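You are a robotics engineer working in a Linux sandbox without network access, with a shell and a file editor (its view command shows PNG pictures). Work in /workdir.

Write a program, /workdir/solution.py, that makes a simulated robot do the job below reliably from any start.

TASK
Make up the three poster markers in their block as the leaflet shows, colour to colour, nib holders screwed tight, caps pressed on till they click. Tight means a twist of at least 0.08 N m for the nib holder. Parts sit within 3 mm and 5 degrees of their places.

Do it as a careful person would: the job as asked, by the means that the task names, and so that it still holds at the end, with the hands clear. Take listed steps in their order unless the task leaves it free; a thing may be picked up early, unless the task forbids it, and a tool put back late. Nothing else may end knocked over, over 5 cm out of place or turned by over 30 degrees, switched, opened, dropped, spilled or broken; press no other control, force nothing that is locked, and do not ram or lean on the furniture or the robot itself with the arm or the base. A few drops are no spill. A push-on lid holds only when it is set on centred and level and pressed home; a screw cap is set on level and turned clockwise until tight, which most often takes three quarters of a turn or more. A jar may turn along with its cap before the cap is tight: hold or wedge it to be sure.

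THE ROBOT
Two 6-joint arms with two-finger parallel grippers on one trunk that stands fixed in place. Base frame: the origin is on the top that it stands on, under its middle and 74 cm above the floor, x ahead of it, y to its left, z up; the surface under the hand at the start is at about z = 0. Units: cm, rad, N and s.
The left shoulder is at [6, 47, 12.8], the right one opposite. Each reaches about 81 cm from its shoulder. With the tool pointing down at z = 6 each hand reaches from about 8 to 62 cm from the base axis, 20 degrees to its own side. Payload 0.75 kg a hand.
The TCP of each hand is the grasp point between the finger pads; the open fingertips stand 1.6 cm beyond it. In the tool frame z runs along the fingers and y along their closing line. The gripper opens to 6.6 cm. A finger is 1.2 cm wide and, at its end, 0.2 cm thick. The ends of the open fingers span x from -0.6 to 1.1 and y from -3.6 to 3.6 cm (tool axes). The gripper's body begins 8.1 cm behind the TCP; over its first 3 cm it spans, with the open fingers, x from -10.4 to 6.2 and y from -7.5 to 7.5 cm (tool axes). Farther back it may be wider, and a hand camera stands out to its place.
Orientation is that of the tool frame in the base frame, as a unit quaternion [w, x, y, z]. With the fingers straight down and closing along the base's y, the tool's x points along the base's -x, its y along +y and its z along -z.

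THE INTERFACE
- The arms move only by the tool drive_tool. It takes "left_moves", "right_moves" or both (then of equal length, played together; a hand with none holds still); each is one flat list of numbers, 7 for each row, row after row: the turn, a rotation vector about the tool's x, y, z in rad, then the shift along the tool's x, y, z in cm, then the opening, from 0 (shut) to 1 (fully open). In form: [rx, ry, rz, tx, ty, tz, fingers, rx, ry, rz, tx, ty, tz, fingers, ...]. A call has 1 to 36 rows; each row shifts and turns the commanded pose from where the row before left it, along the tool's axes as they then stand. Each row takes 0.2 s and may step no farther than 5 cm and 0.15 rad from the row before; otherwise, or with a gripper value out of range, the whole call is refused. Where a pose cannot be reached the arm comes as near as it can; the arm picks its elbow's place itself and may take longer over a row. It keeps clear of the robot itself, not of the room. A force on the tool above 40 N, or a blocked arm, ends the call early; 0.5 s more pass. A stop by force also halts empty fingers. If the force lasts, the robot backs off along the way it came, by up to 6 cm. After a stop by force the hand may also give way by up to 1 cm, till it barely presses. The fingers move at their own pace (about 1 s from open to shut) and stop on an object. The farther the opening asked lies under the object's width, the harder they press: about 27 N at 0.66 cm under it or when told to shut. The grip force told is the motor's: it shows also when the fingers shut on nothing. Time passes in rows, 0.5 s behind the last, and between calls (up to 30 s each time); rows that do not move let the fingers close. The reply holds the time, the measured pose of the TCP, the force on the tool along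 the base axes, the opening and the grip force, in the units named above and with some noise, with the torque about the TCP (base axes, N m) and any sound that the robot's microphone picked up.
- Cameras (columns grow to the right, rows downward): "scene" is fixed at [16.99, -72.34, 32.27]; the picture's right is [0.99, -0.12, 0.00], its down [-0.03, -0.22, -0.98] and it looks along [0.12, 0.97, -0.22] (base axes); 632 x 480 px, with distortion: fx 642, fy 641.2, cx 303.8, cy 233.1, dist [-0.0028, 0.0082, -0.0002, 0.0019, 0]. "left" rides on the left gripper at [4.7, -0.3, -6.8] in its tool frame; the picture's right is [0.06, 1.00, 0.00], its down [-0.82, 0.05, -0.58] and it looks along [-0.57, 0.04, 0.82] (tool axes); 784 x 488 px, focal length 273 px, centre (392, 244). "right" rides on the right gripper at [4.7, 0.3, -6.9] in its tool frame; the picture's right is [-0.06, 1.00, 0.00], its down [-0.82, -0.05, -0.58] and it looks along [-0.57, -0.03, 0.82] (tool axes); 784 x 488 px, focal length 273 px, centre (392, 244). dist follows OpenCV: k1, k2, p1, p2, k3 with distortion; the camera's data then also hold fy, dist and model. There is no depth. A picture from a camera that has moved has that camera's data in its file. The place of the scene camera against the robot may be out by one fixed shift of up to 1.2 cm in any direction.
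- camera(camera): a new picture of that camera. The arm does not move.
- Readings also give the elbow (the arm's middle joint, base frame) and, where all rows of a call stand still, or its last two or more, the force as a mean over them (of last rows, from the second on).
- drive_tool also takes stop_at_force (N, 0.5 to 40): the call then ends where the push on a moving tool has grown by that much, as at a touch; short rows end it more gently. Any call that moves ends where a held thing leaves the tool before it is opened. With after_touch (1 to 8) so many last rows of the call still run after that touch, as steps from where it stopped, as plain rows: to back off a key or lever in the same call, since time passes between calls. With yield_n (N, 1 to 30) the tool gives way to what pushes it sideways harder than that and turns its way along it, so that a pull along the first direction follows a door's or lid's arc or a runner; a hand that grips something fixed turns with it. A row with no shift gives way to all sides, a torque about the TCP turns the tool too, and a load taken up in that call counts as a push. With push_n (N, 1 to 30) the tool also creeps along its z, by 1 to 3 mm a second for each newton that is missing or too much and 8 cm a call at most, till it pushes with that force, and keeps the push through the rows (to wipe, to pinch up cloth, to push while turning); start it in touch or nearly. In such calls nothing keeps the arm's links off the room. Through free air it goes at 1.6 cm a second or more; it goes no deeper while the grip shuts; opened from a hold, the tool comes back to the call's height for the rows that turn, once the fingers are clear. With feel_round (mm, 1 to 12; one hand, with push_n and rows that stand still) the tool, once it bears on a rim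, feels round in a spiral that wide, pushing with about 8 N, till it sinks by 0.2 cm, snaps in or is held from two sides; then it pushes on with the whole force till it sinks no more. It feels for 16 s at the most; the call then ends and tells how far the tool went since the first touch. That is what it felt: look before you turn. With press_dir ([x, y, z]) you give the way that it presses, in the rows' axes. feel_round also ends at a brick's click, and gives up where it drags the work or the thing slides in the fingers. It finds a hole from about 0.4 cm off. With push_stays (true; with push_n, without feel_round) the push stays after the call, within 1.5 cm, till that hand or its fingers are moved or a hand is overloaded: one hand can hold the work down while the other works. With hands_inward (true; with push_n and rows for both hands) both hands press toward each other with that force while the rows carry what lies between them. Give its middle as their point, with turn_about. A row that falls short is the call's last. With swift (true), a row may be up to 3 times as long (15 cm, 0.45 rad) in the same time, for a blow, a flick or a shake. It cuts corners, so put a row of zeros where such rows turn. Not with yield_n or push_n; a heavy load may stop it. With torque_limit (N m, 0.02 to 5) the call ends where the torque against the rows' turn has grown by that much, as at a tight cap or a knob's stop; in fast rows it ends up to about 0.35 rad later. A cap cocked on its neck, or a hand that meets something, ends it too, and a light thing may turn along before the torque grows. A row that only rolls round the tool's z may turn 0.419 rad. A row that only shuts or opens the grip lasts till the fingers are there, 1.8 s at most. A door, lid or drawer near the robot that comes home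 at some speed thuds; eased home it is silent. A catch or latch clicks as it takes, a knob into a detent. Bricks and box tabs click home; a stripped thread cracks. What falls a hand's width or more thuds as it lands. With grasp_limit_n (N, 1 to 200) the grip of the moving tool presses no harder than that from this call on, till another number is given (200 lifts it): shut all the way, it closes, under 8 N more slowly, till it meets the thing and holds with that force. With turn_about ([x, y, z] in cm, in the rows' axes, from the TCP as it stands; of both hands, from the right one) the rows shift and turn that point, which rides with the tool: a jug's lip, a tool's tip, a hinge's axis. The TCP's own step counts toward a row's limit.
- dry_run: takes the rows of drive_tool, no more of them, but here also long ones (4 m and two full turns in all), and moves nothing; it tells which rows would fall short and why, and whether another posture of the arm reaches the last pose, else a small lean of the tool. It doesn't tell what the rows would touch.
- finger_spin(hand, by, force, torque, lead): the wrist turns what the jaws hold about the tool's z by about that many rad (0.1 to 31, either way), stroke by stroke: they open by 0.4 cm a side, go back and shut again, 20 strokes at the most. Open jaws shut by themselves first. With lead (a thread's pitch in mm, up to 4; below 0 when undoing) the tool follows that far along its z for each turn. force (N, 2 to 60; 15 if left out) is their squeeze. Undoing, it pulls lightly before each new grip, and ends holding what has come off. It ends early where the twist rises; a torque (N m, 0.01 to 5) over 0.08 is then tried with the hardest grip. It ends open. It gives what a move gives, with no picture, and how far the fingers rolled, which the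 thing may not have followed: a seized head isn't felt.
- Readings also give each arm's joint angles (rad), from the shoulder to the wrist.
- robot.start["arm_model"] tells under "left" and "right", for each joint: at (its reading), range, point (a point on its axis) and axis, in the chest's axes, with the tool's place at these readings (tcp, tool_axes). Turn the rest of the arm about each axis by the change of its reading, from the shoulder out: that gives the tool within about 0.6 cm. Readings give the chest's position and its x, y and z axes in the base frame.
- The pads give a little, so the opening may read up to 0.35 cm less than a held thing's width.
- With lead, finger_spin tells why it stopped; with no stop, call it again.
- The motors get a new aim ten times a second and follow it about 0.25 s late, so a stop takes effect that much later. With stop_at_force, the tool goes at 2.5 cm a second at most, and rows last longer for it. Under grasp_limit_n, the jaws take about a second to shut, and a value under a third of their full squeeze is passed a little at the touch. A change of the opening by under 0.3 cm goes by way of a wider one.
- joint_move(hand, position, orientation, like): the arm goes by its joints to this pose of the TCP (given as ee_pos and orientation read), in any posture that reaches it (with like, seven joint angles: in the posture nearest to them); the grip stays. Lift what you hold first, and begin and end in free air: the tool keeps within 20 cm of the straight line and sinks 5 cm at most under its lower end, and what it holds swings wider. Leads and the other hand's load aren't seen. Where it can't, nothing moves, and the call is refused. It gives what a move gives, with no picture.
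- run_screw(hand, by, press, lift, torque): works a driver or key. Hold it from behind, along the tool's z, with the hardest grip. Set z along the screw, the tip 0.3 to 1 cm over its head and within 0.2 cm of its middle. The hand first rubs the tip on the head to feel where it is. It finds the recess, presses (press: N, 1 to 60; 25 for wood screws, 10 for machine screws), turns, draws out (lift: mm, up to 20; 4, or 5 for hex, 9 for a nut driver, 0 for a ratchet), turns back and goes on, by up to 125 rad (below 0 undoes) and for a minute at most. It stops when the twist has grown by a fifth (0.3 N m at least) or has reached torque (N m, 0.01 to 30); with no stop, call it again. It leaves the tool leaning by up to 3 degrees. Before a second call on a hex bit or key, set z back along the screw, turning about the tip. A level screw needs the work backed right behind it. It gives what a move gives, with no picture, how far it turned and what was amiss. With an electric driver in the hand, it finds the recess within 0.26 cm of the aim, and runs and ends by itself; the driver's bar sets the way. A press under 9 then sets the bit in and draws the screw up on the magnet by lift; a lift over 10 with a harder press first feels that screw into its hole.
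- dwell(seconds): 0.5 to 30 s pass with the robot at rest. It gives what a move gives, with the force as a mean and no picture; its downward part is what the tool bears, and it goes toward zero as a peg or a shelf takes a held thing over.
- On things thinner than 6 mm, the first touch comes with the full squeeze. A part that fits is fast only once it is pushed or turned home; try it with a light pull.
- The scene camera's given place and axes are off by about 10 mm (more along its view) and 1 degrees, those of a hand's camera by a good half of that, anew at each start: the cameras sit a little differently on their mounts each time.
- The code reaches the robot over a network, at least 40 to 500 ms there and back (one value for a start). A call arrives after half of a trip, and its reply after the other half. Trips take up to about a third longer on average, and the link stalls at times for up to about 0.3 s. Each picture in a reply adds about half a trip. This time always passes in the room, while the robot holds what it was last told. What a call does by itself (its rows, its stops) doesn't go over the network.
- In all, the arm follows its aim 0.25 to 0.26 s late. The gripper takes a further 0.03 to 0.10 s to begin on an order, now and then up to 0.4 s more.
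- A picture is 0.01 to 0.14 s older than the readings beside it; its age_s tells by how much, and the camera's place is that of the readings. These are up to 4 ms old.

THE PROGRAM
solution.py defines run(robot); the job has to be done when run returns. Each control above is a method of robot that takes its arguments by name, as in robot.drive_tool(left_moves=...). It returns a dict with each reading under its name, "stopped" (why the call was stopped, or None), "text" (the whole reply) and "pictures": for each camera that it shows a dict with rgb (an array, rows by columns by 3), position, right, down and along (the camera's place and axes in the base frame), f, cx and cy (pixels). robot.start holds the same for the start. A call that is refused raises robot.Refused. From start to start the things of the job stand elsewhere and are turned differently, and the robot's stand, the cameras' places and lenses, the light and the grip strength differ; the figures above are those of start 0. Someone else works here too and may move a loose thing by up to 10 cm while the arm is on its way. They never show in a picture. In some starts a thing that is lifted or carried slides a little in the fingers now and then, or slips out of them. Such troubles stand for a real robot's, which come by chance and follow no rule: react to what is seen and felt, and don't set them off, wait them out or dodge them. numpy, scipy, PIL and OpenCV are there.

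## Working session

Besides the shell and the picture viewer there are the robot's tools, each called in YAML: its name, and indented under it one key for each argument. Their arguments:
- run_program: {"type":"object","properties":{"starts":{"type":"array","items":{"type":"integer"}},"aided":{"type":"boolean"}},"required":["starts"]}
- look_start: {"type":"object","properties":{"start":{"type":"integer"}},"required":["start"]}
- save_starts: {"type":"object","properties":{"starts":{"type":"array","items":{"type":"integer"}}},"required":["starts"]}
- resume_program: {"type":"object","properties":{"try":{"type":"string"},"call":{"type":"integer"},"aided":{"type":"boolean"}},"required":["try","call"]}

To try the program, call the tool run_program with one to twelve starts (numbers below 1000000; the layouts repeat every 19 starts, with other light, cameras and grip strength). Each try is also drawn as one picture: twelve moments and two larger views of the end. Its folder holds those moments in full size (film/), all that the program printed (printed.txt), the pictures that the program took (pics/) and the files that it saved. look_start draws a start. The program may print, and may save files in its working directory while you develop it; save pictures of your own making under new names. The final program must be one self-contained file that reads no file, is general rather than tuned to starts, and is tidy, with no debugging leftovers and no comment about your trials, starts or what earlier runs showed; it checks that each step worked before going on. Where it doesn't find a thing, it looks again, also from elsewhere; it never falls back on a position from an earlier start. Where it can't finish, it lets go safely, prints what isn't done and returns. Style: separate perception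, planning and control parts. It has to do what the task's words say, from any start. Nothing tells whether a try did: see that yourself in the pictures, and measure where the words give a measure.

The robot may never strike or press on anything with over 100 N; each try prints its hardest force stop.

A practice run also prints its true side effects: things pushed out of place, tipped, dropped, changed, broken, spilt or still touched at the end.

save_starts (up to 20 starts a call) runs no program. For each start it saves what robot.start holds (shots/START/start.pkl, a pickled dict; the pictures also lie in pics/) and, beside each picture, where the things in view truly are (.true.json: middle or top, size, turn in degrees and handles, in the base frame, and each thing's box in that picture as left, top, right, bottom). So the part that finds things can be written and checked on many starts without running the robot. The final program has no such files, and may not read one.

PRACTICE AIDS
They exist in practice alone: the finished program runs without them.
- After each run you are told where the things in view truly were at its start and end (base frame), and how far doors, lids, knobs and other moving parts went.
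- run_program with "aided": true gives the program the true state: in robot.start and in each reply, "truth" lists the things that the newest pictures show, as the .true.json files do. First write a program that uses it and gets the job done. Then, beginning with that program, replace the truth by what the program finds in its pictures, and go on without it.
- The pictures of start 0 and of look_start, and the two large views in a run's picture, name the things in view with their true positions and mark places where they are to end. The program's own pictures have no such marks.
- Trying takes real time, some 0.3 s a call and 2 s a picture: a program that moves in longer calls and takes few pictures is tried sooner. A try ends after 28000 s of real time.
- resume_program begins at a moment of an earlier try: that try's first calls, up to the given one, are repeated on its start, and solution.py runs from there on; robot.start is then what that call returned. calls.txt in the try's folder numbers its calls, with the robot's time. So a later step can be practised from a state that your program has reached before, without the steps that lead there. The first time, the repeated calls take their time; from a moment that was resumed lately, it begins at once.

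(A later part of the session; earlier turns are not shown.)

```bash
cd /workdir && cat src/e_scene.py
```

```text
# ======================================================================
# Perception: what stands where
# ======================================================================

class Part:
    """One piece of a marker; its frame has its origin at the foot and z along its axis."""

    def __init__(self, kind, colour, frame):
        self.kind, self.colour, self.frame, self.shape = kind, colour, frame, SHAPES[kind]
        self.placed, self.lost, self.score = False, False, 0.0

    def __str__(self):
        return f"{self.colour} {self.kind}"

    @property
    def middle(self):
        return apply(self.frame, self.shape.height / 2 * Z)

    @property
    def upright(self):
        return bool(self.frame[2, 2] > 0.5)

    def solids(self):
        return part_solids(self.shape, self.frame)

    def outline(self, view, room):
        """The edges that a view can show of the part, in the part's frame."""
        eye = view.camera[:3, 3]
        return self.shape.outline(apply(inv(self.frame), eye), self.colour).without(
            lambda points: room.hides(apply(self.frame, points), eye))


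class Scene:
    """The block, the parts and the other things on the table."""

    def __init__(self, fixed):
        self.fixed, self.clutter = fixed, []
        self.block, self.holder = None, None
        self.slots, self.parts = {}, {}

    def room(self, *without, block=True):
        solids = self.fixed + self.clutter
        if self.block is not None and block:
            solids = solids + [solid(self.block @ pose(BLOCK_SIZE[2] / 2 * Z), BLOCK_SIZE / 2)]
        if self.holder is not None:
            solids = solids + [solid(self.holder @ pose(HOLDER_SIZE[2] / 2 * Z), HOLDER_SIZE / 2)]
        return Room(solids + [s for part in self.parts.values() if part not in without for s in part.solids()])

    def marker(self, colour):
        """The parts of one colour that are in their places, from the barrel up."""
        return [part for kind in SHAPES for part in [self.parts.get((kind, colour))] if part and part.placed]

    def empty_slots(self):
        return [slot for colour, slot in self.slots.items() if not self.marker(colour)]

    def socket(self, colour):
        return self.block @ pose((self.slots[colour] * SOCKET_PITCH, 0, SOCKET_FLOOR))

    def move_block(self, block):
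        for part in self.parts.values():
            if part.placed:
                part.frame = block @ inv(self.block) @ part.frame
        self.block = block


def fit_loose(view, part, room, reaches=(14, 10, 6, 4, 2), stray=(0.8, 0.8, 0.2)):
    """Fits a part that rests on the table or in the holder."""
    frame, middle, outline = part.frame, part.middle, part.outline(view, room)
    lean = 0.025 if part.kind == "cartridge" and part.upright else 0.008
    return Fit([(view, view.hidden)], lambda x: shifted(turned(frame, x[3:], middle), x[:3]), lambda eye, k: outline,
               [*stray, lean, lean, 0.15], reaches)


def fit_held(view, part, tool, grasp):
    """Fits a part between the fingers; grasp is its last known pose in the tool frame.

    A cartridge's foot mirrors its surroundings and its head lies in the shade, so any edge counts there.
    """
    def attempt(outline, reaches, x=None, lean=0.1):
        return Fit([(view, view.hidden)], lambda y: tool @ twist(y) @ grasp, lambda eye, k: outline,
                   [0.3, 0.05, 0.3, 0.04, lean, 0.04], reaches, x)

    eye = apply(inv(tool @ grasp), view.camera[:3, 3])
    coloured = part.shape.outline(eye, part.colour)
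    if part.kind != "cartridge":
        return attempt(coloured, (14, 10, 6, 4, 2))
    middle = coloured.without(lambda points: np.abs(points[:, 2] - 7.6) > 2.65)
    x = attempt(middle, (20, 14, 10, 6, 4, 2), lean=0.003).x
    ends = part.shape.outline(eye, "any", "any").without(lambda points: np.abs(points[:, 2] - 7.6) < 2.65)
    foot = ends.without(lambda points: points[:, 2] > 0)
    whole = middle.include(ends).include(foot).include(foot)
    fits = [attempt(whole, (3, 2, 2), x + [0, 0, 0, 0, lean, 0]) for lean in np.arange(-4, 5) * 1.2 * DEG]
    return max(fits, key=lambda fit: fit.share - abs(fit.x[4]))


def fit_marker(view, scene, colour, hidden, room, reaches=(12, 8, 5, 3, 2)):
    """Fits the barrel of a marker, which may lean in its socket."""
    barrel = scene.marker(colour)[0]
    outline, top = barrel.outline(view, room), pose(barrel.shape.height * Z)
    return Fit([(view, hidden)], lambda x: barrel.frame @ top @ twist(x) @ inv(top), lambda eye, k: outline,
               [0.5, 0.5, 0.3, 0.025, 0.025, 0.04], reaches)


def table_tint(views):
    """The colour of the table, as one camera shows it."""
    grid = np.stack(np.meshgrid(np.arange(10, 42.0), np.arange(-30, 40.0), [0.0]), -1).reshape(-1, 3)
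    levels = np.vstack([view.lookup(view.levels(), uv[shown]) for view in views for uv, shown in [view.shows(grid)]])
    return np.median(-np.diff(levels, axis=1), 0)


def leaning_board(cells):
    """The solid for a leaflet that stands on these cells of the table, facing the robot."""
    ys = np.unique(cells[:, 1])
    front = np.array([[cells[cells[:, 1] == y, 0].min(), y] for y in ys])
    slopes = [(b[0] - a[0]) / (b[1] - a[1]) for a, b in zip(front, front[12:])]
    frame = level_pose(0, 0, -np.arctan(np.median(slopes)) if slopes else 0.0)
    x, y = (front @ frame[:2, :2]).T
    along = y[np.abs(x - np.median(x)) < 1.5]
    foot = frame @ pose((np.median(x) - 0.7, (along.min() + along.max()) / 2, 0), rot(LEAFLET_LEAN * Y))
    return solid(foot @ pose((7, 0, LEAFLET_LENGTH / 2)), (7, np.ptp(along) / 2 + 1, LEAFLET_LENGTH / 2))


def find_clutter(views, known):
    """Solids for the bulky things that are not in the known room: all that no view sees the table through."""
    step = 0.5
    grid = np.stack(np.meshgrid(np.arange(0, 68, step), np.arange(-56, 56, step), np.arange(9.0), indexing="ij"), -1)
    seen, free = np.zeros((2, *grid.shape[:3]), bool)
    for view in views:
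        uv, shown = view.shows(grid)
        shown &= np.linalg.norm(grid - view.camera[:3, 3], axis=-1) < 65
        seen |= shown
        free |= shown & (view.lookup(cv2.erode(view.layer("table"), np.ones((3, 3))), uv) > 0.5)
    heights, cells = np.cumprod(~free, 2).sum(2) * seen[..., 0], grid[:, :, 0]
    apart = known.distances(cells.reshape(-1, 3) + Z).min(0).reshape(heights.shape) > 2.0
    bulky = cv2.morphologyEx(np.uint8(apart & (heights > 4)), cv2.MORPH_OPEN, cv2.getStructuringElement(cv2.MORPH_ELLIPSE, (7, 7)))
    count, labels = cv2.connectedComponents(bulky)
    solids = []
    for k in range(1, count):
        mine = cells[labels == k][:, :2]
        if mine[:, 0].max() > 62 and mine[:, 0].min() > 30:
            solids.append(leaning_board(mine))
        else:
            (x, y), size, turn = cv2.minAreaRect(np.float32(mine))
            height = min(np.percentile(heights[labels == k], 25) - 0.5, 8)
            solids.append(solid(level_pose(x, y, turn * DEG), (size[0] / 2 + 0.5, size[1] / 2 + 0.5, height)))
    return solids


def paint(view, part, room):
    """How well the picture's colours fit a part, from 0 to 1, and how much of the part is in sight."""
    eye = view.camera[:3, 3]
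    local, patches = apply(inv(part.frame), eye), part.shape.patches
    facing = np.sum(patches[:, 3:6] * unit(local - patches[:, :3]), 1)
    patches, area = patches[facing > 0.1], (facing ** 2 * patches[:, 6])[facing > 0.1]
    area = area * part.shape.in_sight(patches[:, :3], local)
    points, white = apply(part.frame, patches[:, :3]), patches[:, 7] > 0
    uv, shown = view.shows(points)
    weight = area * shown * ~room.hides(points, eye)
    tinted = weight[~white] @ view.lookup(view.layer(part.colour), uv[~white]) / max(weight[~white].sum(), 1e-6)
    whitened = (weight[white] @ view.lookup(view.layer("white"), uv[white]) + 0.035) / (weight[white].sum() + 0.15)
    fits = tinted * (0.3 + 0.7 * ramp(whitened, 0.1, 0.75)) if part.kind != "cap" else tinted
    return float(fits), float(weight.sum() / max(area.sum(), 1e-6))


def guesses(view, blob, kind, colour, floors):
    """Ways in which a part of this kind could make a patch of colour."""
    shape = SHAPES[kind]
    tinted = shape.patches[shape.patches[:, 7] == 0]
    middle = np.average(tinted[:, 2], weights=tinted[:, 6])
    blob = blob[::max(len(blob) // 150, 1)]
    frames = []
    for floor in floors:
        spots = view.on_level(blob, floor + shape.radius)[:, :2]
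        main = heading(np.linalg.eigh(np.cov(spots.T))[1][:, 1])
        for yaw in main + np.arange(0, 2 * np.pi, np.pi if shape.height > 8 else np.pi / 4):
            centre = spots.mean(0) + (shape.height / 2 - middle) * np.array([np.cos(yaw), np.sin(yaw)])
            frames.append(shifted(lying_pose(shape, centre, yaw), floor * Z))
        if kind != "cartridge":
            spot = view.on_level(blob, floor + middle).mean(0)
            frames += [level_pose(*spot[:2], yaw, floor) for yaw in ((0, 0.5, 1.0) if kind == "barrel" else (0,))]
    if kind == "cartridge":
        outward = view.on_level(blob, 0) - view.camera[:3, 3]
        top = blob[np.argsort(np.linalg.norm(outward, axis=1))[-max(len(blob) // 8, 1):]].mean(0)
        frames += [level_pose(*view.on_level(uv, z)[:2], 0, HOLDER_FLOOR) for uv, z in ((top, 10.0), (blob.mean(0), 7.5))]
    return [Part(kind, colour, frame) for frame in frames]


def sightings(view, wanted, room, floors=(0.0,)):
    """Everything in one view that may be a wanted (kind, colour), as (score, part, how exact)."""
    def around(part):
        in_holder = part.kind == "cartridge" and part.upright
        return room.plus([solid(pose(part.frame[:3, 3] * [1, 1, 0]), (2, 2, HOLDER_SIZE[2]))]) if in_holder else room

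    def looks(part, blob):
        fits, share = paint(view, part, around(part))
        covered = view.lookup(view.cover(part.shape.hulls(), part.frame, 1), blob).mean()
        return fits * covered * ramp(share, 0.2, 0.5) * (1.0 if part.upright != (part.kind == "barrel") else 0.8)

    found, eye = [], view.camera[:3, 3]
    for colour in {colour for _, colour in wanted}:
        for blob in view.blobs((view.layer(colour) > 0.5) & ~view.hidden, 40):
            spot = view.on_level(blob.mean(0), 4.5)
            if norm(spot - eye) > 55 or room.hides(view.on_level(blob[::len(blob) // 20], 7.0), eye).all():
                continue
            ranked = []
            for kind in [kind for kind, c in wanted if c == colour]:
                options = [(looks(part, blob), part) for part in guesses(view, blob, kind, colour, floors)
                           if -2 < part.middle[0] < 62 and abs(part.middle[1]) < 56]
                for upright in (True, False):
                    ranked += sorted((o for o in options if o[1].upright == upright), key=lambda o: -o[0])[:2 - upright]
            for score, part in sorted(ranked, key=lambda o: -o[0])[:4]:
                if score > 0.15:
                    fit = fit_loose(view, part, around(part), (6, 4, 2), (1.2, 1.2, 0.03))
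                    part.frame = fit.pose
                    score = fit.share * looks(part, blob) * ramp(fit.count, 5, 20)
                    if score > 0.2:
                        found.append((score, part, 1 / norm(part.middle - eye) ** 2))
    return found


def alike(a, b):
    return ((a.kind, a.colour) == (b.kind, b.colour) and norm(a.middle - b.middle) < 1.8
            and a.frame[:3, 2] @ b.frame[:3, 2] > 0.9)


def find_parts(views, wanted, room, floors=(0.0,)):
    """The wanted parts that the views agree on, each with its score."""
    seen = [sightings(view, wanted, room, floors) for view in views]
    ranked = []
    for _, part, _ in (s for some in seen for s in some):
        groups = [[s for s in some if alike(s[1], part)] for some in seen]
        scores, parts, exact = zip(*[max(group, key=lambda s: s[0]) for group in groups if group])
        weights = np.array(scores) ** 2 * exact
        best = parts[int(np.argmax(weights))]
        shift = np.average([p.middle for p in parts], 0, weights) - best.middle
        merged = Part(best.kind, best.colour, shifted(best.frame, shift))
        merged.score = float(np.sum(np.array(scores) ** 2))
        ranked.append(merged)
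    found = {}
    for part in sorted(ranked, key=lambda part: -part.score):
        if (part.kind, part.colour) not in found and all(
                Room(other.solids()).distances(part.middle[None]).min() > 0.3 for other in found.values()):
            found[part.kind, part.colour] = part
    return found


def holder_pose(cartridges):
    """The holder's pose from the three cartridges that stand in it in a row."""
    spots = np.array([part.middle[:2] for part in cartridges])
    return level_pose(*spots.mean(0), heading(np.linalg.svd(spots - spots.mean(0))[2][0]))


def white_balance(views, block):
    """Gains that make the top of the block grey, as one camera shows it."""
    points = apply(block, [[x, 2.6, BLOCK_SIZE[2]] for x in np.arange(-9, 9.1)])
    whites = np.vstack([view.lookup(view.image, uv[shown & (view.lookup(view.layer("white"), uv) > 0.5)])
                        for view in views for uv, shown in [view.shows(points)]])
    return np.median(whites[:, 1:2] / whites, 0) if len(whites) > 10 else np.ones(3)
```

```bash
cd /workdir && cat src/f_planning.py
```

```text
# ======================================================================
# Planning: free room, grips, routes and the way of a part to its place
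# ======================================================================

HANGING = np.diag([-1.0, 1.0, -1.0])
APPROACH = 4.5
CAMERA_PLACE = (4.7, 0.0, -6.8)
FIRST_VIEWS = ((24, 42, 28, -90, 0), (20, 38, 28, -90, 25), (33, 18, 26, -90, 0), (17, 16, 28, -90, 25), (27, 12, 27, 0, 30))
FURTHER_VIEWS = ((22, 30, 26, 0, 0), (34, 34, 26, 0, 15), (22, 8, 26, -45, 0), (30, 10, 26, -120, 10), (26, 26, 26, 90, 0))
TILTS = (0, 12, 24, 35, 45, 52, 60, 90, 120, 128, 135, 145)


def tool_pose(position, azimuth=0.0, tilt=0.0):
    """Fingers down, then swung by tilt so that they point along the azimuth."""
    return pose(position, rot(azimuth * Z) @ rot(-tilt * Y) @ HANGING)


def backed(tool, distance):
    return tool @ pose(-distance * Z)


def shell(low, high, spacing=1.7):
    """Points on the faces of a box."""
    axes = [np.linspace(a, b, int(np.ceil((b - a) / spacing)) + 1) for a, b in zip(low, high)]
    points = np.stack(np.meshgrid(*axes), -1).reshape(-1, 3)
    return points[((points == low) | (points == high)).any(1)]


HAND_BOXES = (((-2.2, -7.5, -10.5), (2.2, 7.5, -7.6)), ((-3.6, -2.5, -14.0), (3.0, 2.5, -9.0)),
              ((2.0, -1.1, -9.7), (6.2, 1.1, -7.7)), ((-10.4, -2.4, -14.0), (-5.5, 2.4, -9.6)),
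              ((-11.5, -2.4, -12.8), (-10.4, 2.4, -11.4)))
HAND_BODY = np.vstack([balls(shell(*box), 0.7) for box in HAND_BOXES] + [balls(np.outer([-15, -17.5, -20], Z), 4.3)])
FINGER_SECTIONS = ((1.6, -0.4, 1.0, 0.2), (0.8, -0.6, 1.1, 0.55), (-0.4, -0.9, 1.3, 1.1), (-1.7, -1.3, 1.6, 1.65),
                   (-3.0, -1.8, 2.0, 2.2), (-4.2, -2.2, 2.6, 2.5), (-5.5, -2.6, 2.9, 2.6), (-6.7, -2.3, 2.5, 2.6))
FINGER = np.array([[x, y, z] for z, low, high, thick in FINGER_SECTIONS
                   for x in np.linspace(low, high, 3 if z > -2 else 5) for y in (0.1 * (1.6 - z), thick)])


def hand_balls(*openings):
    finger = np.vstack([FINGER + opening / 2 * Y for opening in openings])
    return np.vstack([HAND_BODY, balls(finger, 0.3), balls(finger * [1, -1, 1], 0.3)])


def part_balls(shape, frame):
    """Balls that fill a part, in the frame that the part's pose is given in."""
    heights = np.linspace(shape.radius, shape.height - shape.radius, 7)
    return balls(apply(frame, np.outer(heights, Z)), shape.radius + 0.2)


def arm_solids(chain, q):
    tool, joints, _ = chain.frames(q)
    boxes = HAND_BOXES + (((-2.6, -6, -7.6), (2.9, 6, 1.6)), ((-4, -4, -23), (4, 4, -14)))
    return ([solid(tool @ pose(np.add(a, b) / 2), np.subtract(b, a) / 2 + 1.5) for a, b in boxes]
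            + [rod(joints[1], joints[2], 7.5), rod(joints[2], joints[4], 6)])


def robot_solids(chains):
    mast = [rod(0 * Z, 5 * Z, 5.0), rod(0 * Z, 12 * Z, 3.6), rod(10 * Z, np.array([-12.0, 0, 55]), 3.5)]
    feet = [chain.shoulder * [1, 1, 0] for chain in chains]
    return mast + [rod(foot, foot + height * Z, radius) for foot in feet for height, radius in ((1.5, 10.5), (17, 7.0))]


def posture(chain, tool):
    """Joint angles for a pose, clear of the joints' ends and of a straight wrist, or None."""
    for q in chain.postures(tool):
        if q[4] > 0.25 and q[2] > 0.2 and chain.margin(q) > 0.07:
            return q
    return None


def strain(q):
    """How awkward a posture is."""
    return 2.5 * max(0.6 - q[2], 0) + 4 * max(0.6 - q[4], q[4] - 1.9, 0) + 0.15 * abs(q[3]) + 0.05 * abs(q[5]) + 0.3 * max(q[2] - 2.2, 0)


def crowding(clearance):
    return 3.0 * max(1 - clearance / 1.3, 0) ** 2


def home_posture(chain):
    side = np.sign(chain.shoulder[1])
    return posture(chain, tool_pose(chain.shoulder * [1, 1, 0] + [22, -6 * side, 29], -0.25 * side, 15 * DEG))


def joint_steps(chain, a, b, spacing):
    ends = [chain.frames(q)[0] for q in (a, (a + b) / 2, b)]
    length = sum(norm(v[:3, 3] - u[:3, 3]) + 14 * norm(rotvec(inv(u) @ v)) for u, v in zip(ends, ends[1:]))
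    count = int(max(length, 10 * np.abs(b - a).max()) / spacing) + 1
    return [a + (b - a) * k / count for k in range(1, count + 1)], length


def route(chain, start, goal, room, hand):
    """Joint waypoints from one posture to another that keep clear of everything, or None."""
    def raised(q, lift):
        tool = chain.forward(q)
        inward = unit((chain.shoulder - tool[:3, 3]) * [1, 1, 0])
        for pull in (0, 0.5, 1.0) if lift else ():
            found = posture(chain, shifted(tool, lift * (Z + pull * inward)))
            if found is not None and np.abs(found - q).max() < 1.6:
                return [found]
        return []

    ends = [(chain.forward(q)[:3, 3], room.arm_clearance(chain, q, hand)) for q in (start, goal)]
    known = {}

    def free(a, b):
        key = (a.tobytes(), b.tobytes())
        if key not in known:
            steps = joint_steps(chain, a, b, 1.6)[0]
            known[key] = all(room.arm_clearance(chain, q, hand) > min(2.0, *(
                gap - 0.15 + 0.12 * norm(chain.forward(q)[:3, 3] - at) for at, gap in ends)) for q in steps[::3] + steps)
        return known[key]

    home = home_posture(chain)
    lifts = (0, 4, 9, 16)
    outs, ins = [raised(start, lift) for lift in lifts], [raised(goal, lift) for lift in lifts]
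    middles = [[]] + [[q] for q in raised((start + goal) / 2, 8) + raised((start + goal) / 2, 16)] + [[home]]
    middles += [[np.r_[home[:3], start[3:]], np.r_[home[:3], goal[3:]]]]
    middles += [[np.r_[start[0], home[1:3], start[3:]], np.r_[goal[0], home[1:3], goal[3:]]]]
    ways = [[start, *a, *m, *b, goal] for a in outs for m in middles for b in ins]
    ways.sort(key=lambda way: sum(np.abs((b - a) * [3, 3, 2, 1, 1, 0.6]).sum() + 0.1 for a, b in zip(way, way[1:])))
    return next((way[1:] for way in ways if all(free(a, b) for a, b in zip(way, way[1:]))), None)


def survey_poses(chain, further=False):
    """Tool poses high over the table from which a hand's camera sees its half of it."""
    side = np.sign(chain.shoulder[1])
    spots = FURTHER_VIEWS if further else FIRST_VIEWS
    return [tool_pose((x, side * y, z), side * azimuth * DEG, tilt * DEG) for x, y, z, azimuth, tilt in spots]


def vantages(chain, room, point, local, tilts=(0, 15, 30, 45)):
    """Postures that bring a point to a given place in the tool frame, the easiest first."""
    found = []
    for tilt in tilts:
        for azimuth in np.arange(12) * np.pi / 6:
            q = posture(chain, tool_pose(point, azimuth, tilt * DEG) @ pose(-np.array(local)))
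            if q is not None and room.arm_clearance(chain, q, hand_balls(FULL_OPENING)) > 2.5:
                found.append((strain(q) + 0.02 * abs(tilt - tilts[0]), azimuth, q))
    return [(azimuth, q) for _, azimuth, q in sorted(found, key=lambda f: f[0])]


class Grip:
    """A way to hold a part: how high on it, how far tilted off its axis, and with which side up."""

    def __init__(self, arm, kind, height, tilt, flipped):
        self.arm, self.kind, self.height, self.tilt, self.flipped = arm, kind, height, tilt, flipped
        pad = np.array([0.3 * min(tilt / 20, 1), 0, 0.9 + 0.2 * np.sin(tilt * DEG)])
        self.tool = tool_pose(height * Z, 0, tilt * DEG) @ pose(rotation=rot(np.pi * flipped * Z)) @ pose(-pad)
        self.width = 2 * SHAPES[kind].radius


def grips_for(arms, kind):
    return [Grip(arm, kind, height, tilt, flipped) for arm in arms for height in RULES[kind].heights for tilt in TILTS
            for flipped in (False, True) if tilt or not flipped]


class Stance:
    """One grip on a part that is at one pose."""

    def __init__(self, grip, part, opening, cost):
        self.grip, self.part, self.opening, self.cost = grip, part, opening, cost
        self.tool = part @ grip.tool


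class Rest:
    """A place of a part, as all the poses that look alike, and how high it lifts to get clear of it."""

    def __init__(self, kind, frame, room, rise=2.5, final=False):
        self.kind, self.frame, self.room, self.rise, self.final = kind, frame, room, rise, final
        count = 4 if kind == "barrel" else 24
        if abs(frame[2, 2]) > 0.5:
            self.poses = [frame @ pose(rotation=rot(2 * np.pi * k / count * Z)) for k in range(count)]
        else:
            down = heading(frame[:3, :3].T @ -Z)
            self.poses = [frame @ pose(rotation=rot((down + lean) * Z)) for lean in ((0,) if count == 4 else (0, -0.3, 0.3))]
        self.with_part = room.plus(part_solids(SHAPES[kind], frame))
        self.known = {}

    def stance(self, grip):
        if grip not in self.known:
            self.known[grip] = self.seek(grip)
        return self.known[grip]

    def seek(self, grip):
        chain, rule = grip.arm.chain, RULES[self.kind]
        extra = rule.placing(grip) if self.final else 0.3 * grip.flipped
        short, lowest = rule.short(grip) if self.final else 0.0, hand_balls(grip.width)
        if extra is None or (apply(self.poses[0] @ grip.tool, lowest[:, :3])[:, 2] - lowest[:, 3]).min() < -0.15:
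            return None
        options = []
        for k, part in enumerate(self.poses):
            part = shifted(part, short * Z)
            tool = part @ grip.tool
            if tool[2, 2] > -0.45 or norm(apply(tool, -20 * Z) - chain.shoulder) > 61:
                continue
            path = [posture(chain, t) for t in (tool, backed(tool, APPROACH), shifted(tool, (self.rise - short) * Z))]
            if all(q is not None for q in path) and np.ptp(path, axis=0).max() < 1.3:
                askew = 1.0 if k and len(self.poses) == 3 else 0.0
                watched = apply(part, np.outer(grip.height + np.array([-1.3, 0, 1.0]), Z))
                unseen = self.room.hides(watched, apply(backed(tool, APPROACH), CAMERA_PLACE), 0.5).sum()
                hardship = 8 * max(0.75 - path[2][2], 0) if self.final else 2.0 * unseen
                options.append((extra + askew + hardship + max(strain(q) for q in path), part, path))
        best = None
        for cost, part, path in sorted(options, key=lambda option: option[0]):
            if best and cost >= best.cost:
                break
            for gap, penalty in ((0.5, 0),) if self.final else ((1.1, 0), (0.6, 0.8)):
                hand = hand_balls(grip.width + 2 * gap, grip.width)
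                clear = self.room.arm_clearance(chain, path[0], hand, table=False)
                if clear > 0:
                    halfway = backed(part @ grip.tool, APPROACH / 2)
                    clear = min(clear, self.room.clearance(halfway, hand, table=False),
                                self.room.arm_clearance(chain, path[1], hand), self.room.arm_clearance(chain, path[2], hand))
                if clear > 0 and self.with_part.clearance(part @ grip.tool, HAND_BODY, table=False) > 0:
                    total = cost + penalty + crowding(clear) + 0.4 * crowding(self.room.clearance(part @ grip.tool, HAND_BODY))
                    if best is None or total < best.cost:
                        best = Stance(grip, part, grip.width + 2 * gap, total)
                if clear > 1.3:
                    break
        return best


def free_spots(room, chains, count=3):
    """Roomy places on the table, first of all where both arms reach."""
    grid = np.stack(np.meshgrid(np.arange(10, 44, 1.5), np.arange(-27, 30, 1.5), [1.0]), -1).reshape(-1, 3)
    space = room.distances(grid).min(0)
    reach = np.max([np.linalg.norm((grid - chain.shoulder)[:, :2], axis=1) for chain in chains], 0)
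    score = np.where(space > 3, np.minimum(space, 8) - 0.4 * np.maximum(reach - 54, 0), -np.inf)
    spots = []
    while len(spots) < count and score.max() > -np.inf:
        spots.append(grid[score.argmax()] * [1, 1, 0])
        score[np.linalg.norm(grid - spots[-1], axis=1) < 8] = -np.inf
    return spots


def stopovers(kind, room, chains):
    """Where and how a part may be put down on its way, to be gripped anew, each with a cost."""
    shape, rests = SHAPES[kind], []
    for spot in free_spots(room, chains):
        frames = [(level_pose(*spot[:2], yaw), 3.0) for yaw in RULES[kind].standing_yaws]
        frames += [(lying_pose(shape, spot, k * np.pi / 6), RULES[kind].laying_cost) for k in range(12)]
        for frame, cost in frames:
            clear = room.clearance(np.eye(4), part_balls(shape, frame), table=False)
            if clear > 1.0:
                rests.append((Rest(kind, frame, room), cost + 0.2 * (4 - clear)))
    return rests


def plan_moves(start, goal, grips, between_rests, refused=()):
    """The cheapest list of (stance to pick, stance to put down) from one rest to another, or None."""
    def move(a, b):
        pairs = [(a.stance(g), b.stance(g)) for g in grips
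                 if not (a is start and (g.arm.side, g.tilt, g.flipped) in refused) and a.stance(g) and b.stance(g)]
        return min(((p.cost + q.cost, [(p, q)]) for p, q in pairs), key=lambda m: m[0], default=(np.inf, None))

    def move_back(a, b):
        pairs = [(a.stance(g), b.stance(g)) for g in grips if b.stance(g) and a.stance(g)]
        return min(((p.cost + q.cost, [(p, q)]) for p, q in pairs), key=lambda m: m[0], default=(np.inf, None))

    best = move(start, goal)
    if best[0] > 4:
        rests = between_rests()
        firsts = [(rest, cost + total, moves) for rest, cost in rests if cost < best[0]
                  for total, moves in [move(start, rest)] if moves]
        for rest, cost, moves in sorted(firsts, key=lambda first: first[1]):
            if cost < best[0]:
                total, last = move_back(rest, goal)
                best = (cost + total, moves + last) if cost + total < best[0] else best
        if best[1] is None:
            lasts = [(rest, cost + total, moves) for rest, cost in rests for total, moves in [move_back(rest, goal)] if moves]
            for a, cost_a, first in sorted(firsts, key=lambda m: m[1])[:8]:
                for b, cost_b, last in sorted(lasts, key=lambda m: m[1])[:8]:
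                    total, middle = move(a, b)
                    if cost_a + total + cost_b < best[0]:
                        best = (cost_a + total + cost_b, first + middle + last)
    return best


class Rule:
    """What sets one kind of part apart when it is put in its place.

    Its foot goes in at the height mouth and ends at the height foot. A grip is tilted by most
    degrees at most, and costs per_degree for each degree away from the best tilt.
    """

    def __init__(self, foot, mouth, heights, best, most, per_degree, standing_yaws=(0,), laying_cost=5.0):
        self.foot, self.mouth, self.heights = foot, mouth, heights
        self.best, self.most, self.per_degree = best, most, per_degree
        self.standing_yaws, self.laying_cost = standing_yaws, laying_cost

    def short(self, grip):
        """How far above its end the fingers have to let the part go."""
        return max(self.mouth + 1.5 - grip.height - self.foot, 0.0) if grip.kind == "cartridge" else 0.0

    def placing(self, grip):
        """The cost of setting the part in with a grip, or None if the camera could not watch its foot."""
        x, _, z = inv(grip.tool)[:3, 3]
        if grip.flipped or grip.tilt > self.most or x > 4.9 + 0.12 * z:
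            return None
        return abs(grip.tilt - self.best) * self.per_degree + 0.3 * self.short(grip)


RULES = {"barrel": Rule(0.8, 3.4, (4.6,), 24, 60, 0.03, (0, np.pi / 6, np.pi / 3), 3.2),
         "cartridge": Rule(1.25, 11.0, (10.7, 9.0, 7.0, 6.0), 24, 52, 0.05, ()),
         "nib holder": Rule(10.1, 12.7, (1.8,), 0, 35, 0.25),
         "cap": Rule(13.2, 15.4, (1.9,), 0, 35, 0.12)}
```

```bash
cd /workdir && cat src/g_arm.py src/h_hands.py src/i_job.py
```

```text
# ======================================================================
# Control: one arm
# ======================================================================

JOINT_PLAY = np.array([0.17, 1.0, 0.42, 0.18, 0.3, 0.22]) * DEG
ROW_SHIFT, ROW_TURN, MAX_ROWS = 4.9, 0.147, 36


def read_pose(reply, side):
    w, x, y, z = reply[side + "_orientation"]
    return pose(reply[side + "_ee_pos"], Rotation.from_quat([x, y, z, w]).as_matrix())


def camera_pose(picture):
    u, _, v = np.linalg.svd(np.stack([picture["right"], picture["down"], picture["along"]], 1))
    return pose(picture["position"], u @ v)


class Arm:
    """Drives one arm in true coordinates.

    The joints read off by fixed offsets and lag their aim by some play. The offsets come from
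    the calibration; the play, and the aim that the robot holds, are learnt from every move.
    """

    def __init__(self, robot, side):
        start = robot.start
        self.robot, self.side = robot, side
        self.chain = Chain(start["arm_model"][side], np.array(start["chest position"]))
        self.offsets, self.play = np.zeros(6), JOINT_PLAY.copy()
        self.read(start)
        self.aim = self.reading.copy()
        self.opening = float(np.clip(self.width / FULL_OPENING, 0, 1))
        self.given_mount = inv(read_pose(start, side)) @ camera_pose(start["pictures"][side])
        self.mount, self.balance, self.table_tint = self.given_mount, np.ones(3), np.zeros(2)
        self.held, self.grasp = None, None

    def read(self, reply):
        """Merges the joint readings with the finer reading of the tool's pose."""
        q = np.array(reply[self.side + "_joint angles"])[self.chain.used]
        tool, jac = self.chain.jacobian(q)
        read = read_pose(reply, self.side)
        weights = 1 / np.array([0.02, 0.02, 0.02, 0.0008, 0.0008, 0.0008])
        jac = weights[:, None] * jac
        error = weights * np.r_[read[:3, 3] - tool[:3, 3], rotvec(read @ inv(tool))]
        self.reading = q + np.linalg.solve(jac.T @ jac + np.eye(6) / 0.0006 ** 2, jac.T @ error)
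        self.width = reply[self.side + "_gripper_width"]
        self.force = np.array(reply[self.side + "_wrist_force"])
        self.reply = reply

    @property
    def q(self):
        return self.reading + self.offsets

    @property
    def tool(self):
        return self.chain.forward(self.q)

    def send(self, aims, **options):
        """Plays a list of joint aims, a row each, split up where a row would be too long."""
        rows, steps, last = [], [self.aim], self.chain.forward(self.aim)
        for aim in aims:
            step, first = untwist(inv(last) @ self.chain.forward(aim)), steps[-1]
            count = int(1.05 * max(norm(step[:3]) / ROW_SHIFT, norm(step[3:]) / ROW_TURN)) + 1
            for k in range(1, count + 1):
                steps.append(first + (aim - first) * k / count)
                here = self.chain.forward(steps[-1])
                step, last = untwist(inv(last) @ here), here
                rows.append([float(v) for v in (*step[3:], *step[:3], self.opening)])
        for k in range(0, len(rows), MAX_ROWS):
            chunk = [v for row in rows[k:k + MAX_ROWS] for v in row]
            self.read(self.robot.drive_tool(**{self.side + "_moves": chunk}, **options))
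            self.aim = steps[min(k + MAX_ROWS, len(rows))]
            if self.reply["stopped"]:
                self.aim = self.reading.copy()
                return False
        return True

    def follow(self, path, rest=True, learn=True, **options):
        """Takes the joints along a path of true angles, leading each by its play."""
        path = [q - self.offsets for q in path]
        aims, before, way = [], self.reading, np.zeros(6)
        run = np.zeros(6)
        for q in path:
            step = q - before
            now = np.where(np.abs(step) > 0.01 * DEG, np.sign(step), way)
            run = np.where(now == way, run, 0) + np.abs(step)
            aims.append(q + now * self.play)
            before, way = q, now
        done = self.send(aims + ([aims[-1], aims[-1], path[-1]] if rest else []), **options)
        if done and learn:
            short = path[-1] - self.reading
            moved = run > 0.25 * DEG
            self.aim = self.aim - np.where(moved, 0.5, 0.3) * np.clip(short, -2 * DEG, 2 * DEG)
            self.play = np.clip(self.play + 0.15 * moved * way * short, 0.4 * JOINT_PLAY, 1.8 * JOINT_PLAY)
        return done

    def line(self, goal, step=3.0, turn=0.1, start=None):
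        """Joint angles along the straight way to a pose, or None if the arm cannot follow it."""
        q = self.q if start is None else start
        here, path = self.chain.forward(q), []
        gap = untwist(inv(here) @ goal)
        count = int(max(norm(gap[:3]) / step, norm(gap[3:]) / turn)) + 1
        for k in range(1, count + 1):
            q = self.chain.inverse(between(here, goal, k / count), q)
            if q is None or self.chain.margin(q - self.offsets) < 0.02:
                return None
            path.append(q)
        return path

    def grip(self, width, rows=1, **options):
        self.opening = float(np.clip(width / FULL_OPENING, 0, 1))
        return self.send([self.aim] * rows, **options)

    def shoot(self):
        return Shot(self, self.robot.camera(camera=self.side)["pictures"][self.side])


class Shot:
    """A picture with the readings that go with it, so that it can be placed anew after calibrating."""

    def __init__(self, arm, picture):
        self.arm, self.picture, self.reading, self.width = arm, picture, arm.reading.copy(), arm.width
        self.block = None

    def view(self):
        arm = self.arm
        tool = arm.chain.forward(self.reading + arm.offsets)
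        view = View(self.picture, tool @ arm.mount, arm.balance, arm.table_tint)
        view.hidden = view.cover(finger_hulls(self.width), tool)
        return view


def calibrate(arms, shots, block):
    """Sets the joint offsets of both arms so that all shots agree on the block; returns its pose.

    A shot that shows the block holds its pose in the camera's frame and the covariance of that.
    """
    spread = np.r_[np.tile(np.array([1.5, 0.4, 0.5, 2.5, 2.0, 4.0]) * DEG, 2), 30, 30, 1]
    slack = np.diag([0.08, 0.08, 0.06, 0.003, 0.003, 0.002]) ** 2
    shots = [shot for shot in shots if shot.block]
    whiten = [np.linalg.inv(np.linalg.cholesky(4 * shot.block[1] + slack)) for shot in shots]

    def misfits(x):
        place = inv(block @ level_pose(*x[12:]))
        tools = [shot.arm.chain.forward(shot.reading + x[6 * arms.index(shot.arm):][:6]) for shot in shots]
        return np.array([w @ untwist(place @ tool @ shot.arm.mount @ shot.block[0]) for shot, tool, w in zip(shots, tools, whiten)])

    x, trust = np.r_[arms[0].offsets, arms[1].offsets, 0, 0, 0], 1.0
    for _ in range(2):
        x, _ = gauss_newton(lambda y: np.r_[y / spread, (trust * misfits(y)).ravel()], x, 3)
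        trust = 1 / np.sqrt(1 + np.sum(misfits(x) ** 2, 1, keepdims=True) / 25)
    arms[0].offsets, arms[1].offsets = x[:6], x[6:12]
    return block @ level_pose(*x[12:])


# ======================================================================
# Control: moving, looking, picking up and putting down
# ======================================================================

class Setback(Exception):
    """A step did not work out; the job makes things safe, looks again and tries anew."""


class Hands:
    """Both arms in the scene, and the skills that all steps share."""

    def __init__(self, robot):
        self.robot = robot
        self.arms = [Arm(robot, side) for side in ("left", "right")]
        self.chains = [arm.chain for arm in self.arms]
        self.scene = Scene(robot_solids(self.chains))

    def other(self, arm):
        return self.arms[1 - self.arms.index(arm)]

    def room_for(self, arm, *without):
        other = self.other(arm)
        return self.scene.room(arm.held, *without).plus(arm_solids(other.chain, other.q))

    def look(self, arm):
        return arm.shoot().view()

    def drive(self, arm, path, **options):
        done = arm.follow(path, **options)
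        self.check_hold(arm)
        if not done:
            raise Setback(f"the {arm.side} arm was stopped")

    def check_hold(self, arm):
        part = arm.held
        if part and arm.width < part.shape.radius:
            part.frame, part.lost, arm.held = arm.tool @ arm.grasp, True, None
            raise Setback(f"the {part} slipped out of the fingers")

    def travel(self, arm, goal):
        """Takes the arm round everything to a pose or to joint angles."""
        q = posture(arm.chain, goal) if goal.ndim == 2 else goal
        hand = hand_balls(arm.width if arm.held else max(arm.width, arm.opening * FULL_OPENING))
        if arm.held:
            hand = np.vstack([hand, part_balls(arm.held.shape, arm.grasp)])
        room, home = self.room_for(arm), home_posture(arm.chain)
        way = None if q is None else route(arm.chain, arm.q, q, room, hand)
        if q is not None and way is None:
            legs = route(arm.chain, arm.q, home, room, hand), route(arm.chain, home, q, room, hand)
            way = legs[0] + legs[1] if all(legs) else None
        if way is None:
            raise Setback(f"the {arm.side} arm has no free way")
        path = [arm.q]
        for waypoint in way:
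            path += joint_steps(arm.chain, path[-1], waypoint, 4.0 if arm.held else 5.0)[0]
        self.drive(arm, path[1:])

    def slide(self, arm, goal, within=None, step=3.0, **options):
        """Moves the tool straight to a pose, and again till it is within so many cm of it."""
        for _ in range(3 if within else 1):
            path = arm.line(goal, step)
            if path is None:
                raise Setback(f"the {arm.side} arm does not reach")
            self.drive(arm, path, **options)
            if within and norm(arm.tool[:3, 3] - goal[:3, 3]) < within:
                break

    def park(self, arm):
        home = home_posture(arm.chain)
        if np.abs(arm.q - home).max() > 0.15:
            self.travel(arm, home)

    def tour(self, further=False):
        """Shots of the whole table, from one arm after the other."""
        shots = []
        for arm in self.arms:
            self.park(self.other(arm))
            arm.opening = 1.0
            for tool in survey_poses(arm.chain, further):
                if posture(arm.chain, tool) is not None:
                    self.travel(arm, tool)
                    shots.append(arm.shoot())
        return shots

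    def survey(self):
        """Calibrates cameras and arms, and finds the block, the parts and what is in the way."""
        scene, shots = self.scene, [Shot(arm, self.robot.start["pictures"][arm.side]) for arm in self.arms]
        wanted = [(kind, colour) for kind in SHAPES for colour in COLOURS]
        scene.clutter = [solid(pose((25, 0, 6)), (25, 38, 7))]
        for arm in self.arms:
            arm.grip(FULL_OPENING / 2)
        narrow = [arm.shoot() for arm in self.arms]
        for further in (False, True):
            shots += self.tour(further)
            for arm, extra in zip(self.arms, narrow):
                pictures = [(shot.picture, shot.width) for shot in [s for s in shots if s.arm is arm][1:4] + [extra]]
                arm.mount = fit_mount(pictures, arm.given_mount, fit_mount(pictures[:1], arm.given_mount)[0])[0]
            if self.place_block(shots):
                views, scene.clutter, scene.parts = [shot.view() for shot in shots], [], {}
                scene.clutter = find_clutter(views, scene.room())
                scene.parts = find_parts(views, wanted, scene.room())
                if len(scene.parts) == len(wanted) and min(part.score for part in scene.parts.values()) > 0.5:
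                    break
        if len(scene.slots) < 3:
            raise Setback("the block was not found")
        standing = [part for part in scene.parts.values() if part.kind == "cartridge" and part.upright]
        scene.holder = holder_pose(standing) if len(standing) > 1 else None

    def place_block(self, shots):
        scene, fits = self.scene, []
        for shot in shots:
            view = shot.view()
            fit = find_block(view, view.hidden)
            if fit:
                shot.block = inv(view.camera) @ fit.pose, np.linalg.inv(fit.info)
                fits.append((fit, read_tags(view, fit.pose, view.hidden)))
        if not fits:
            return False
        fits.sort(key=lambda f: -f[0].sigma[:3].max())
        colours = {slot: colour for _, tags in fits for slot, colour in tags.items()}
        scene.slots = {colour: slot for slot, colour in colours.items()}
        best = fits[-1][0].pose
        scene.block = calibrate(self.arms, shots, level_pose(*best[:2, 3], heading(best[:3, 0])))
        for arm in self.arms:
            arm.balance = arm.balance * white_balance([shot.view() for shot in shots if shot.arm is arm], scene.block)
            arm.table_tint = table_tint([shot.view() for shot in shots if shot.arm is arm])
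        return True

    def pick(self, part, stance, rise):
        """Grips a part as planned, after a last look at it, and lifts it."""
        arm, grip = stance.grip.arm, stance.grip
        self.park(self.other(arm))
        arm.opening = stance.opening / FULL_OPENING
        self.travel(arm, backed(stance.tool, APPROACH))
        frame = self.sight_loose(arm, part) @ inv(part.frame) @ stance.part
        if part.kind != "barrel" and part.upright:
            frame = pose(frame[:3, 3], rot(align(stance.part[:3, 2], frame[:3, 2])) @ stance.part[:3, :3])
        tool, part.frame = frame @ grip.tool, frame
        self.slide(arm, backed(tool, 2.2))
        self.slide(arm, tool, within=0.18)
        grasp = inv(arm.tool) @ frame
        arm.grip(0)
        if abs(arm.width + 0.15 - grip.width) > 0.3:
            part.lost = True
            raise Setback(f"the fingers did not close on the {part}")
        arm.held, arm.grasp = part, shifted(grasp, -apply(grasp, grip.height * Z)[1] * Y)
        self.slide(arm, shifted(arm.tool, rise * Z), step=1.5)

    def sight_loose(self, arm, part):
        """The exact pose of a part that should be before the fingers."""
        view, room = self.look(arm), self.scene.room(part)
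        fit = fit_loose(view, part, room, (24, 16, 10, 6, 4, 2))
        seen = Part(part.kind, part.colour, fit.pose)
        if fit.share * paint(view, seen, room)[0] < (0.15 if part.kind == "cartridge" else 0.4):
            part.lost = True
            raise Setback(f"the {part} is not where it was")
        return fit.pose

    def sight_held(self, arm, view):
        """Renews the held part's pose in the fingers."""
        fit = fit_held(view, arm.held, arm.tool, arm.grasp)
        if fit.share > 0.3:
            arm.grasp = inv(arm.tool) @ fit.pose
        return fit

    def release(self, arm, opening):
        """Opens the fingers and draws them back from the part."""
        part = arm.held
        part.frame, arm.held = arm.tool @ arm.grasp, None
        arm.grip(opening)
        self.slide(arm, shifted(backed(arm.tool, APPROACH), 0.3 * Z))

    def put_down(self, arm, stance):
        part = arm.held
        self.travel(arm, shifted(stance.part @ inv(arm.grasp), 2.5 * Z))
        self.sight_held(arm, self.look(arm))
        tool = stance.part @ inv(arm.grasp)
        self.slide(arm, shifted(tool, 0.8 * Z))
        self.slide(arm, shifted(tool, -0.25 * Z), step=0.4, learn=False)
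        self.release(arm, stance.opening)
        part.frame = pose(part.frame[:3, 3] * [1, 1, 0] + stance.part[2, 3] * Z, stance.part)
        part.frame = settled(self.sight_loose(arm, part), part.frame)


# ======================================================================
# Control: the job, step by step as in the leaflet
# ======================================================================

class Job(Hands):
    def plan(self, part):
        """The grips that take a part to its place, by way of the table if need be."""
        scene, rule = self.scene, RULES[part.kind]
        room = scene.room(part)
        in_holder = part.kind == "cartridge" and part.upright
        start = Rest(part.kind, part.frame, room, HOLDER_SIZE[2] + 0.7 if in_holder else 2.5)
        place = scene.socket(part.colour) @ pose((rule.foot - SOCKET_FLOOR) * Z)
        goal = Rest(part.kind, place, room, rule.mouth - rule.foot + 1.0, final=True)
        cost, moves = plan_moves(start, goal, grips_for(self.arms, part.kind), lambda: stopovers(part.kind, room, self.chains))
        return cost, moves, start.rise

    def choose(self, kind):
        """The part of this step to take next: outer cartridges first, else that for the farthest socket."""
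        plans = []
        for part in self.order(kind):
            plans.append((*self.plan(part), part))
            if plans[-1][0] < (3.0 if kind == "cartridge" else np.inf):
                break
        return min(plans, key=lambda plan: plan[0])

    def bring(self, kind):
        cost, moves, rise, part = self.choose(kind)
        while True:
            if moves is None:
                raise Setback(f"no grip takes the {part} to its place")
            (pick, put), arm = moves[0], moves[0][0].grip.arm
            self.pick(part, pick, rise)
            if len(moves) == 1:
                break
            self.put_down(arm, put)
            cost, moves, rise = self.plan(part)
        getattr(self, "set_" + part.kind.split()[0])(arm, put)
        part.placed = True

    def order(self, kind):
        """The parts of one step, those for the farther sockets first."""
        parts = [part for part in self.scene.parts.values() if part.kind == kind and not part.placed]
        side = np.mean([part.middle[1] for part in parts] or [0])
        shoulder = self.chains[int(side < 0)].shoulder
        return sorted(parts, key=lambda part: -norm(self.scene.socket(part.colour)[:3, 3] - shoulder))

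    def sight_block(self, arm, view):
        scene = self.scene
        hidden = view.hidden.copy()
        for part in scene.parts.values():
            frame = arm.tool @ arm.grasp if part is arm.held else part.frame
            if part is arm.held or part.placed:
                hidden |= view.cover(part.shape.hulls(), frame)
        fit = fit_block(view, scene.block, hidden, scene.empty_slots(), (20, 14, 9, 6, 4, 2, 2))
        if fit:
            scene.move_block(fit.pose)
        return fit

    def set_barrel(self, arm, stance):
        part, scene = arm.held, self.scene
        square = level_pose(0, 0, heading(scene.block[:3, :3].T @ stance.part[:3, 0]), BLOCK_SIZE[2] - SOCKET_FLOOR)

        def over(height):
            return shifted(scene.socket(part.colour) @ square, height * Z) @ inv(arm.grasp)

        self.travel(arm, shifted(backed(over(1.5), 4.5), -1.5 * Z))
        for height in (1.0, 0.5):
            view = self.look(arm)
            self.sight_held(arm, view)
            self.sight_block(arm, view)
            self.slide(arm, over(height), within=0.1 if height < 1 else None)
        self.slide(arm, over(-0.8), step=0.3, learn=False)
        if (arm.tool[2, 3] - over(0)[2, 3]) > -0.4:
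            self.feel(arm, 6, 4)
        self.slide(arm, over(SOCKET_FLOOR - BLOCK_SIZE[2] - 0.2), step=0.5, learn=False)
        self.release(arm, stance.opening)

    def feel(self, arm, push, spiral):
        down = [float(v) for v in arm.tool[:3, :3].T @ -Z]
        arm.send([arm.aim] * 4, push_n=push, feel_round=spiral, press_dir=down)
        arm.aim = arm.reading.copy()
        self.check_hold(arm)
```

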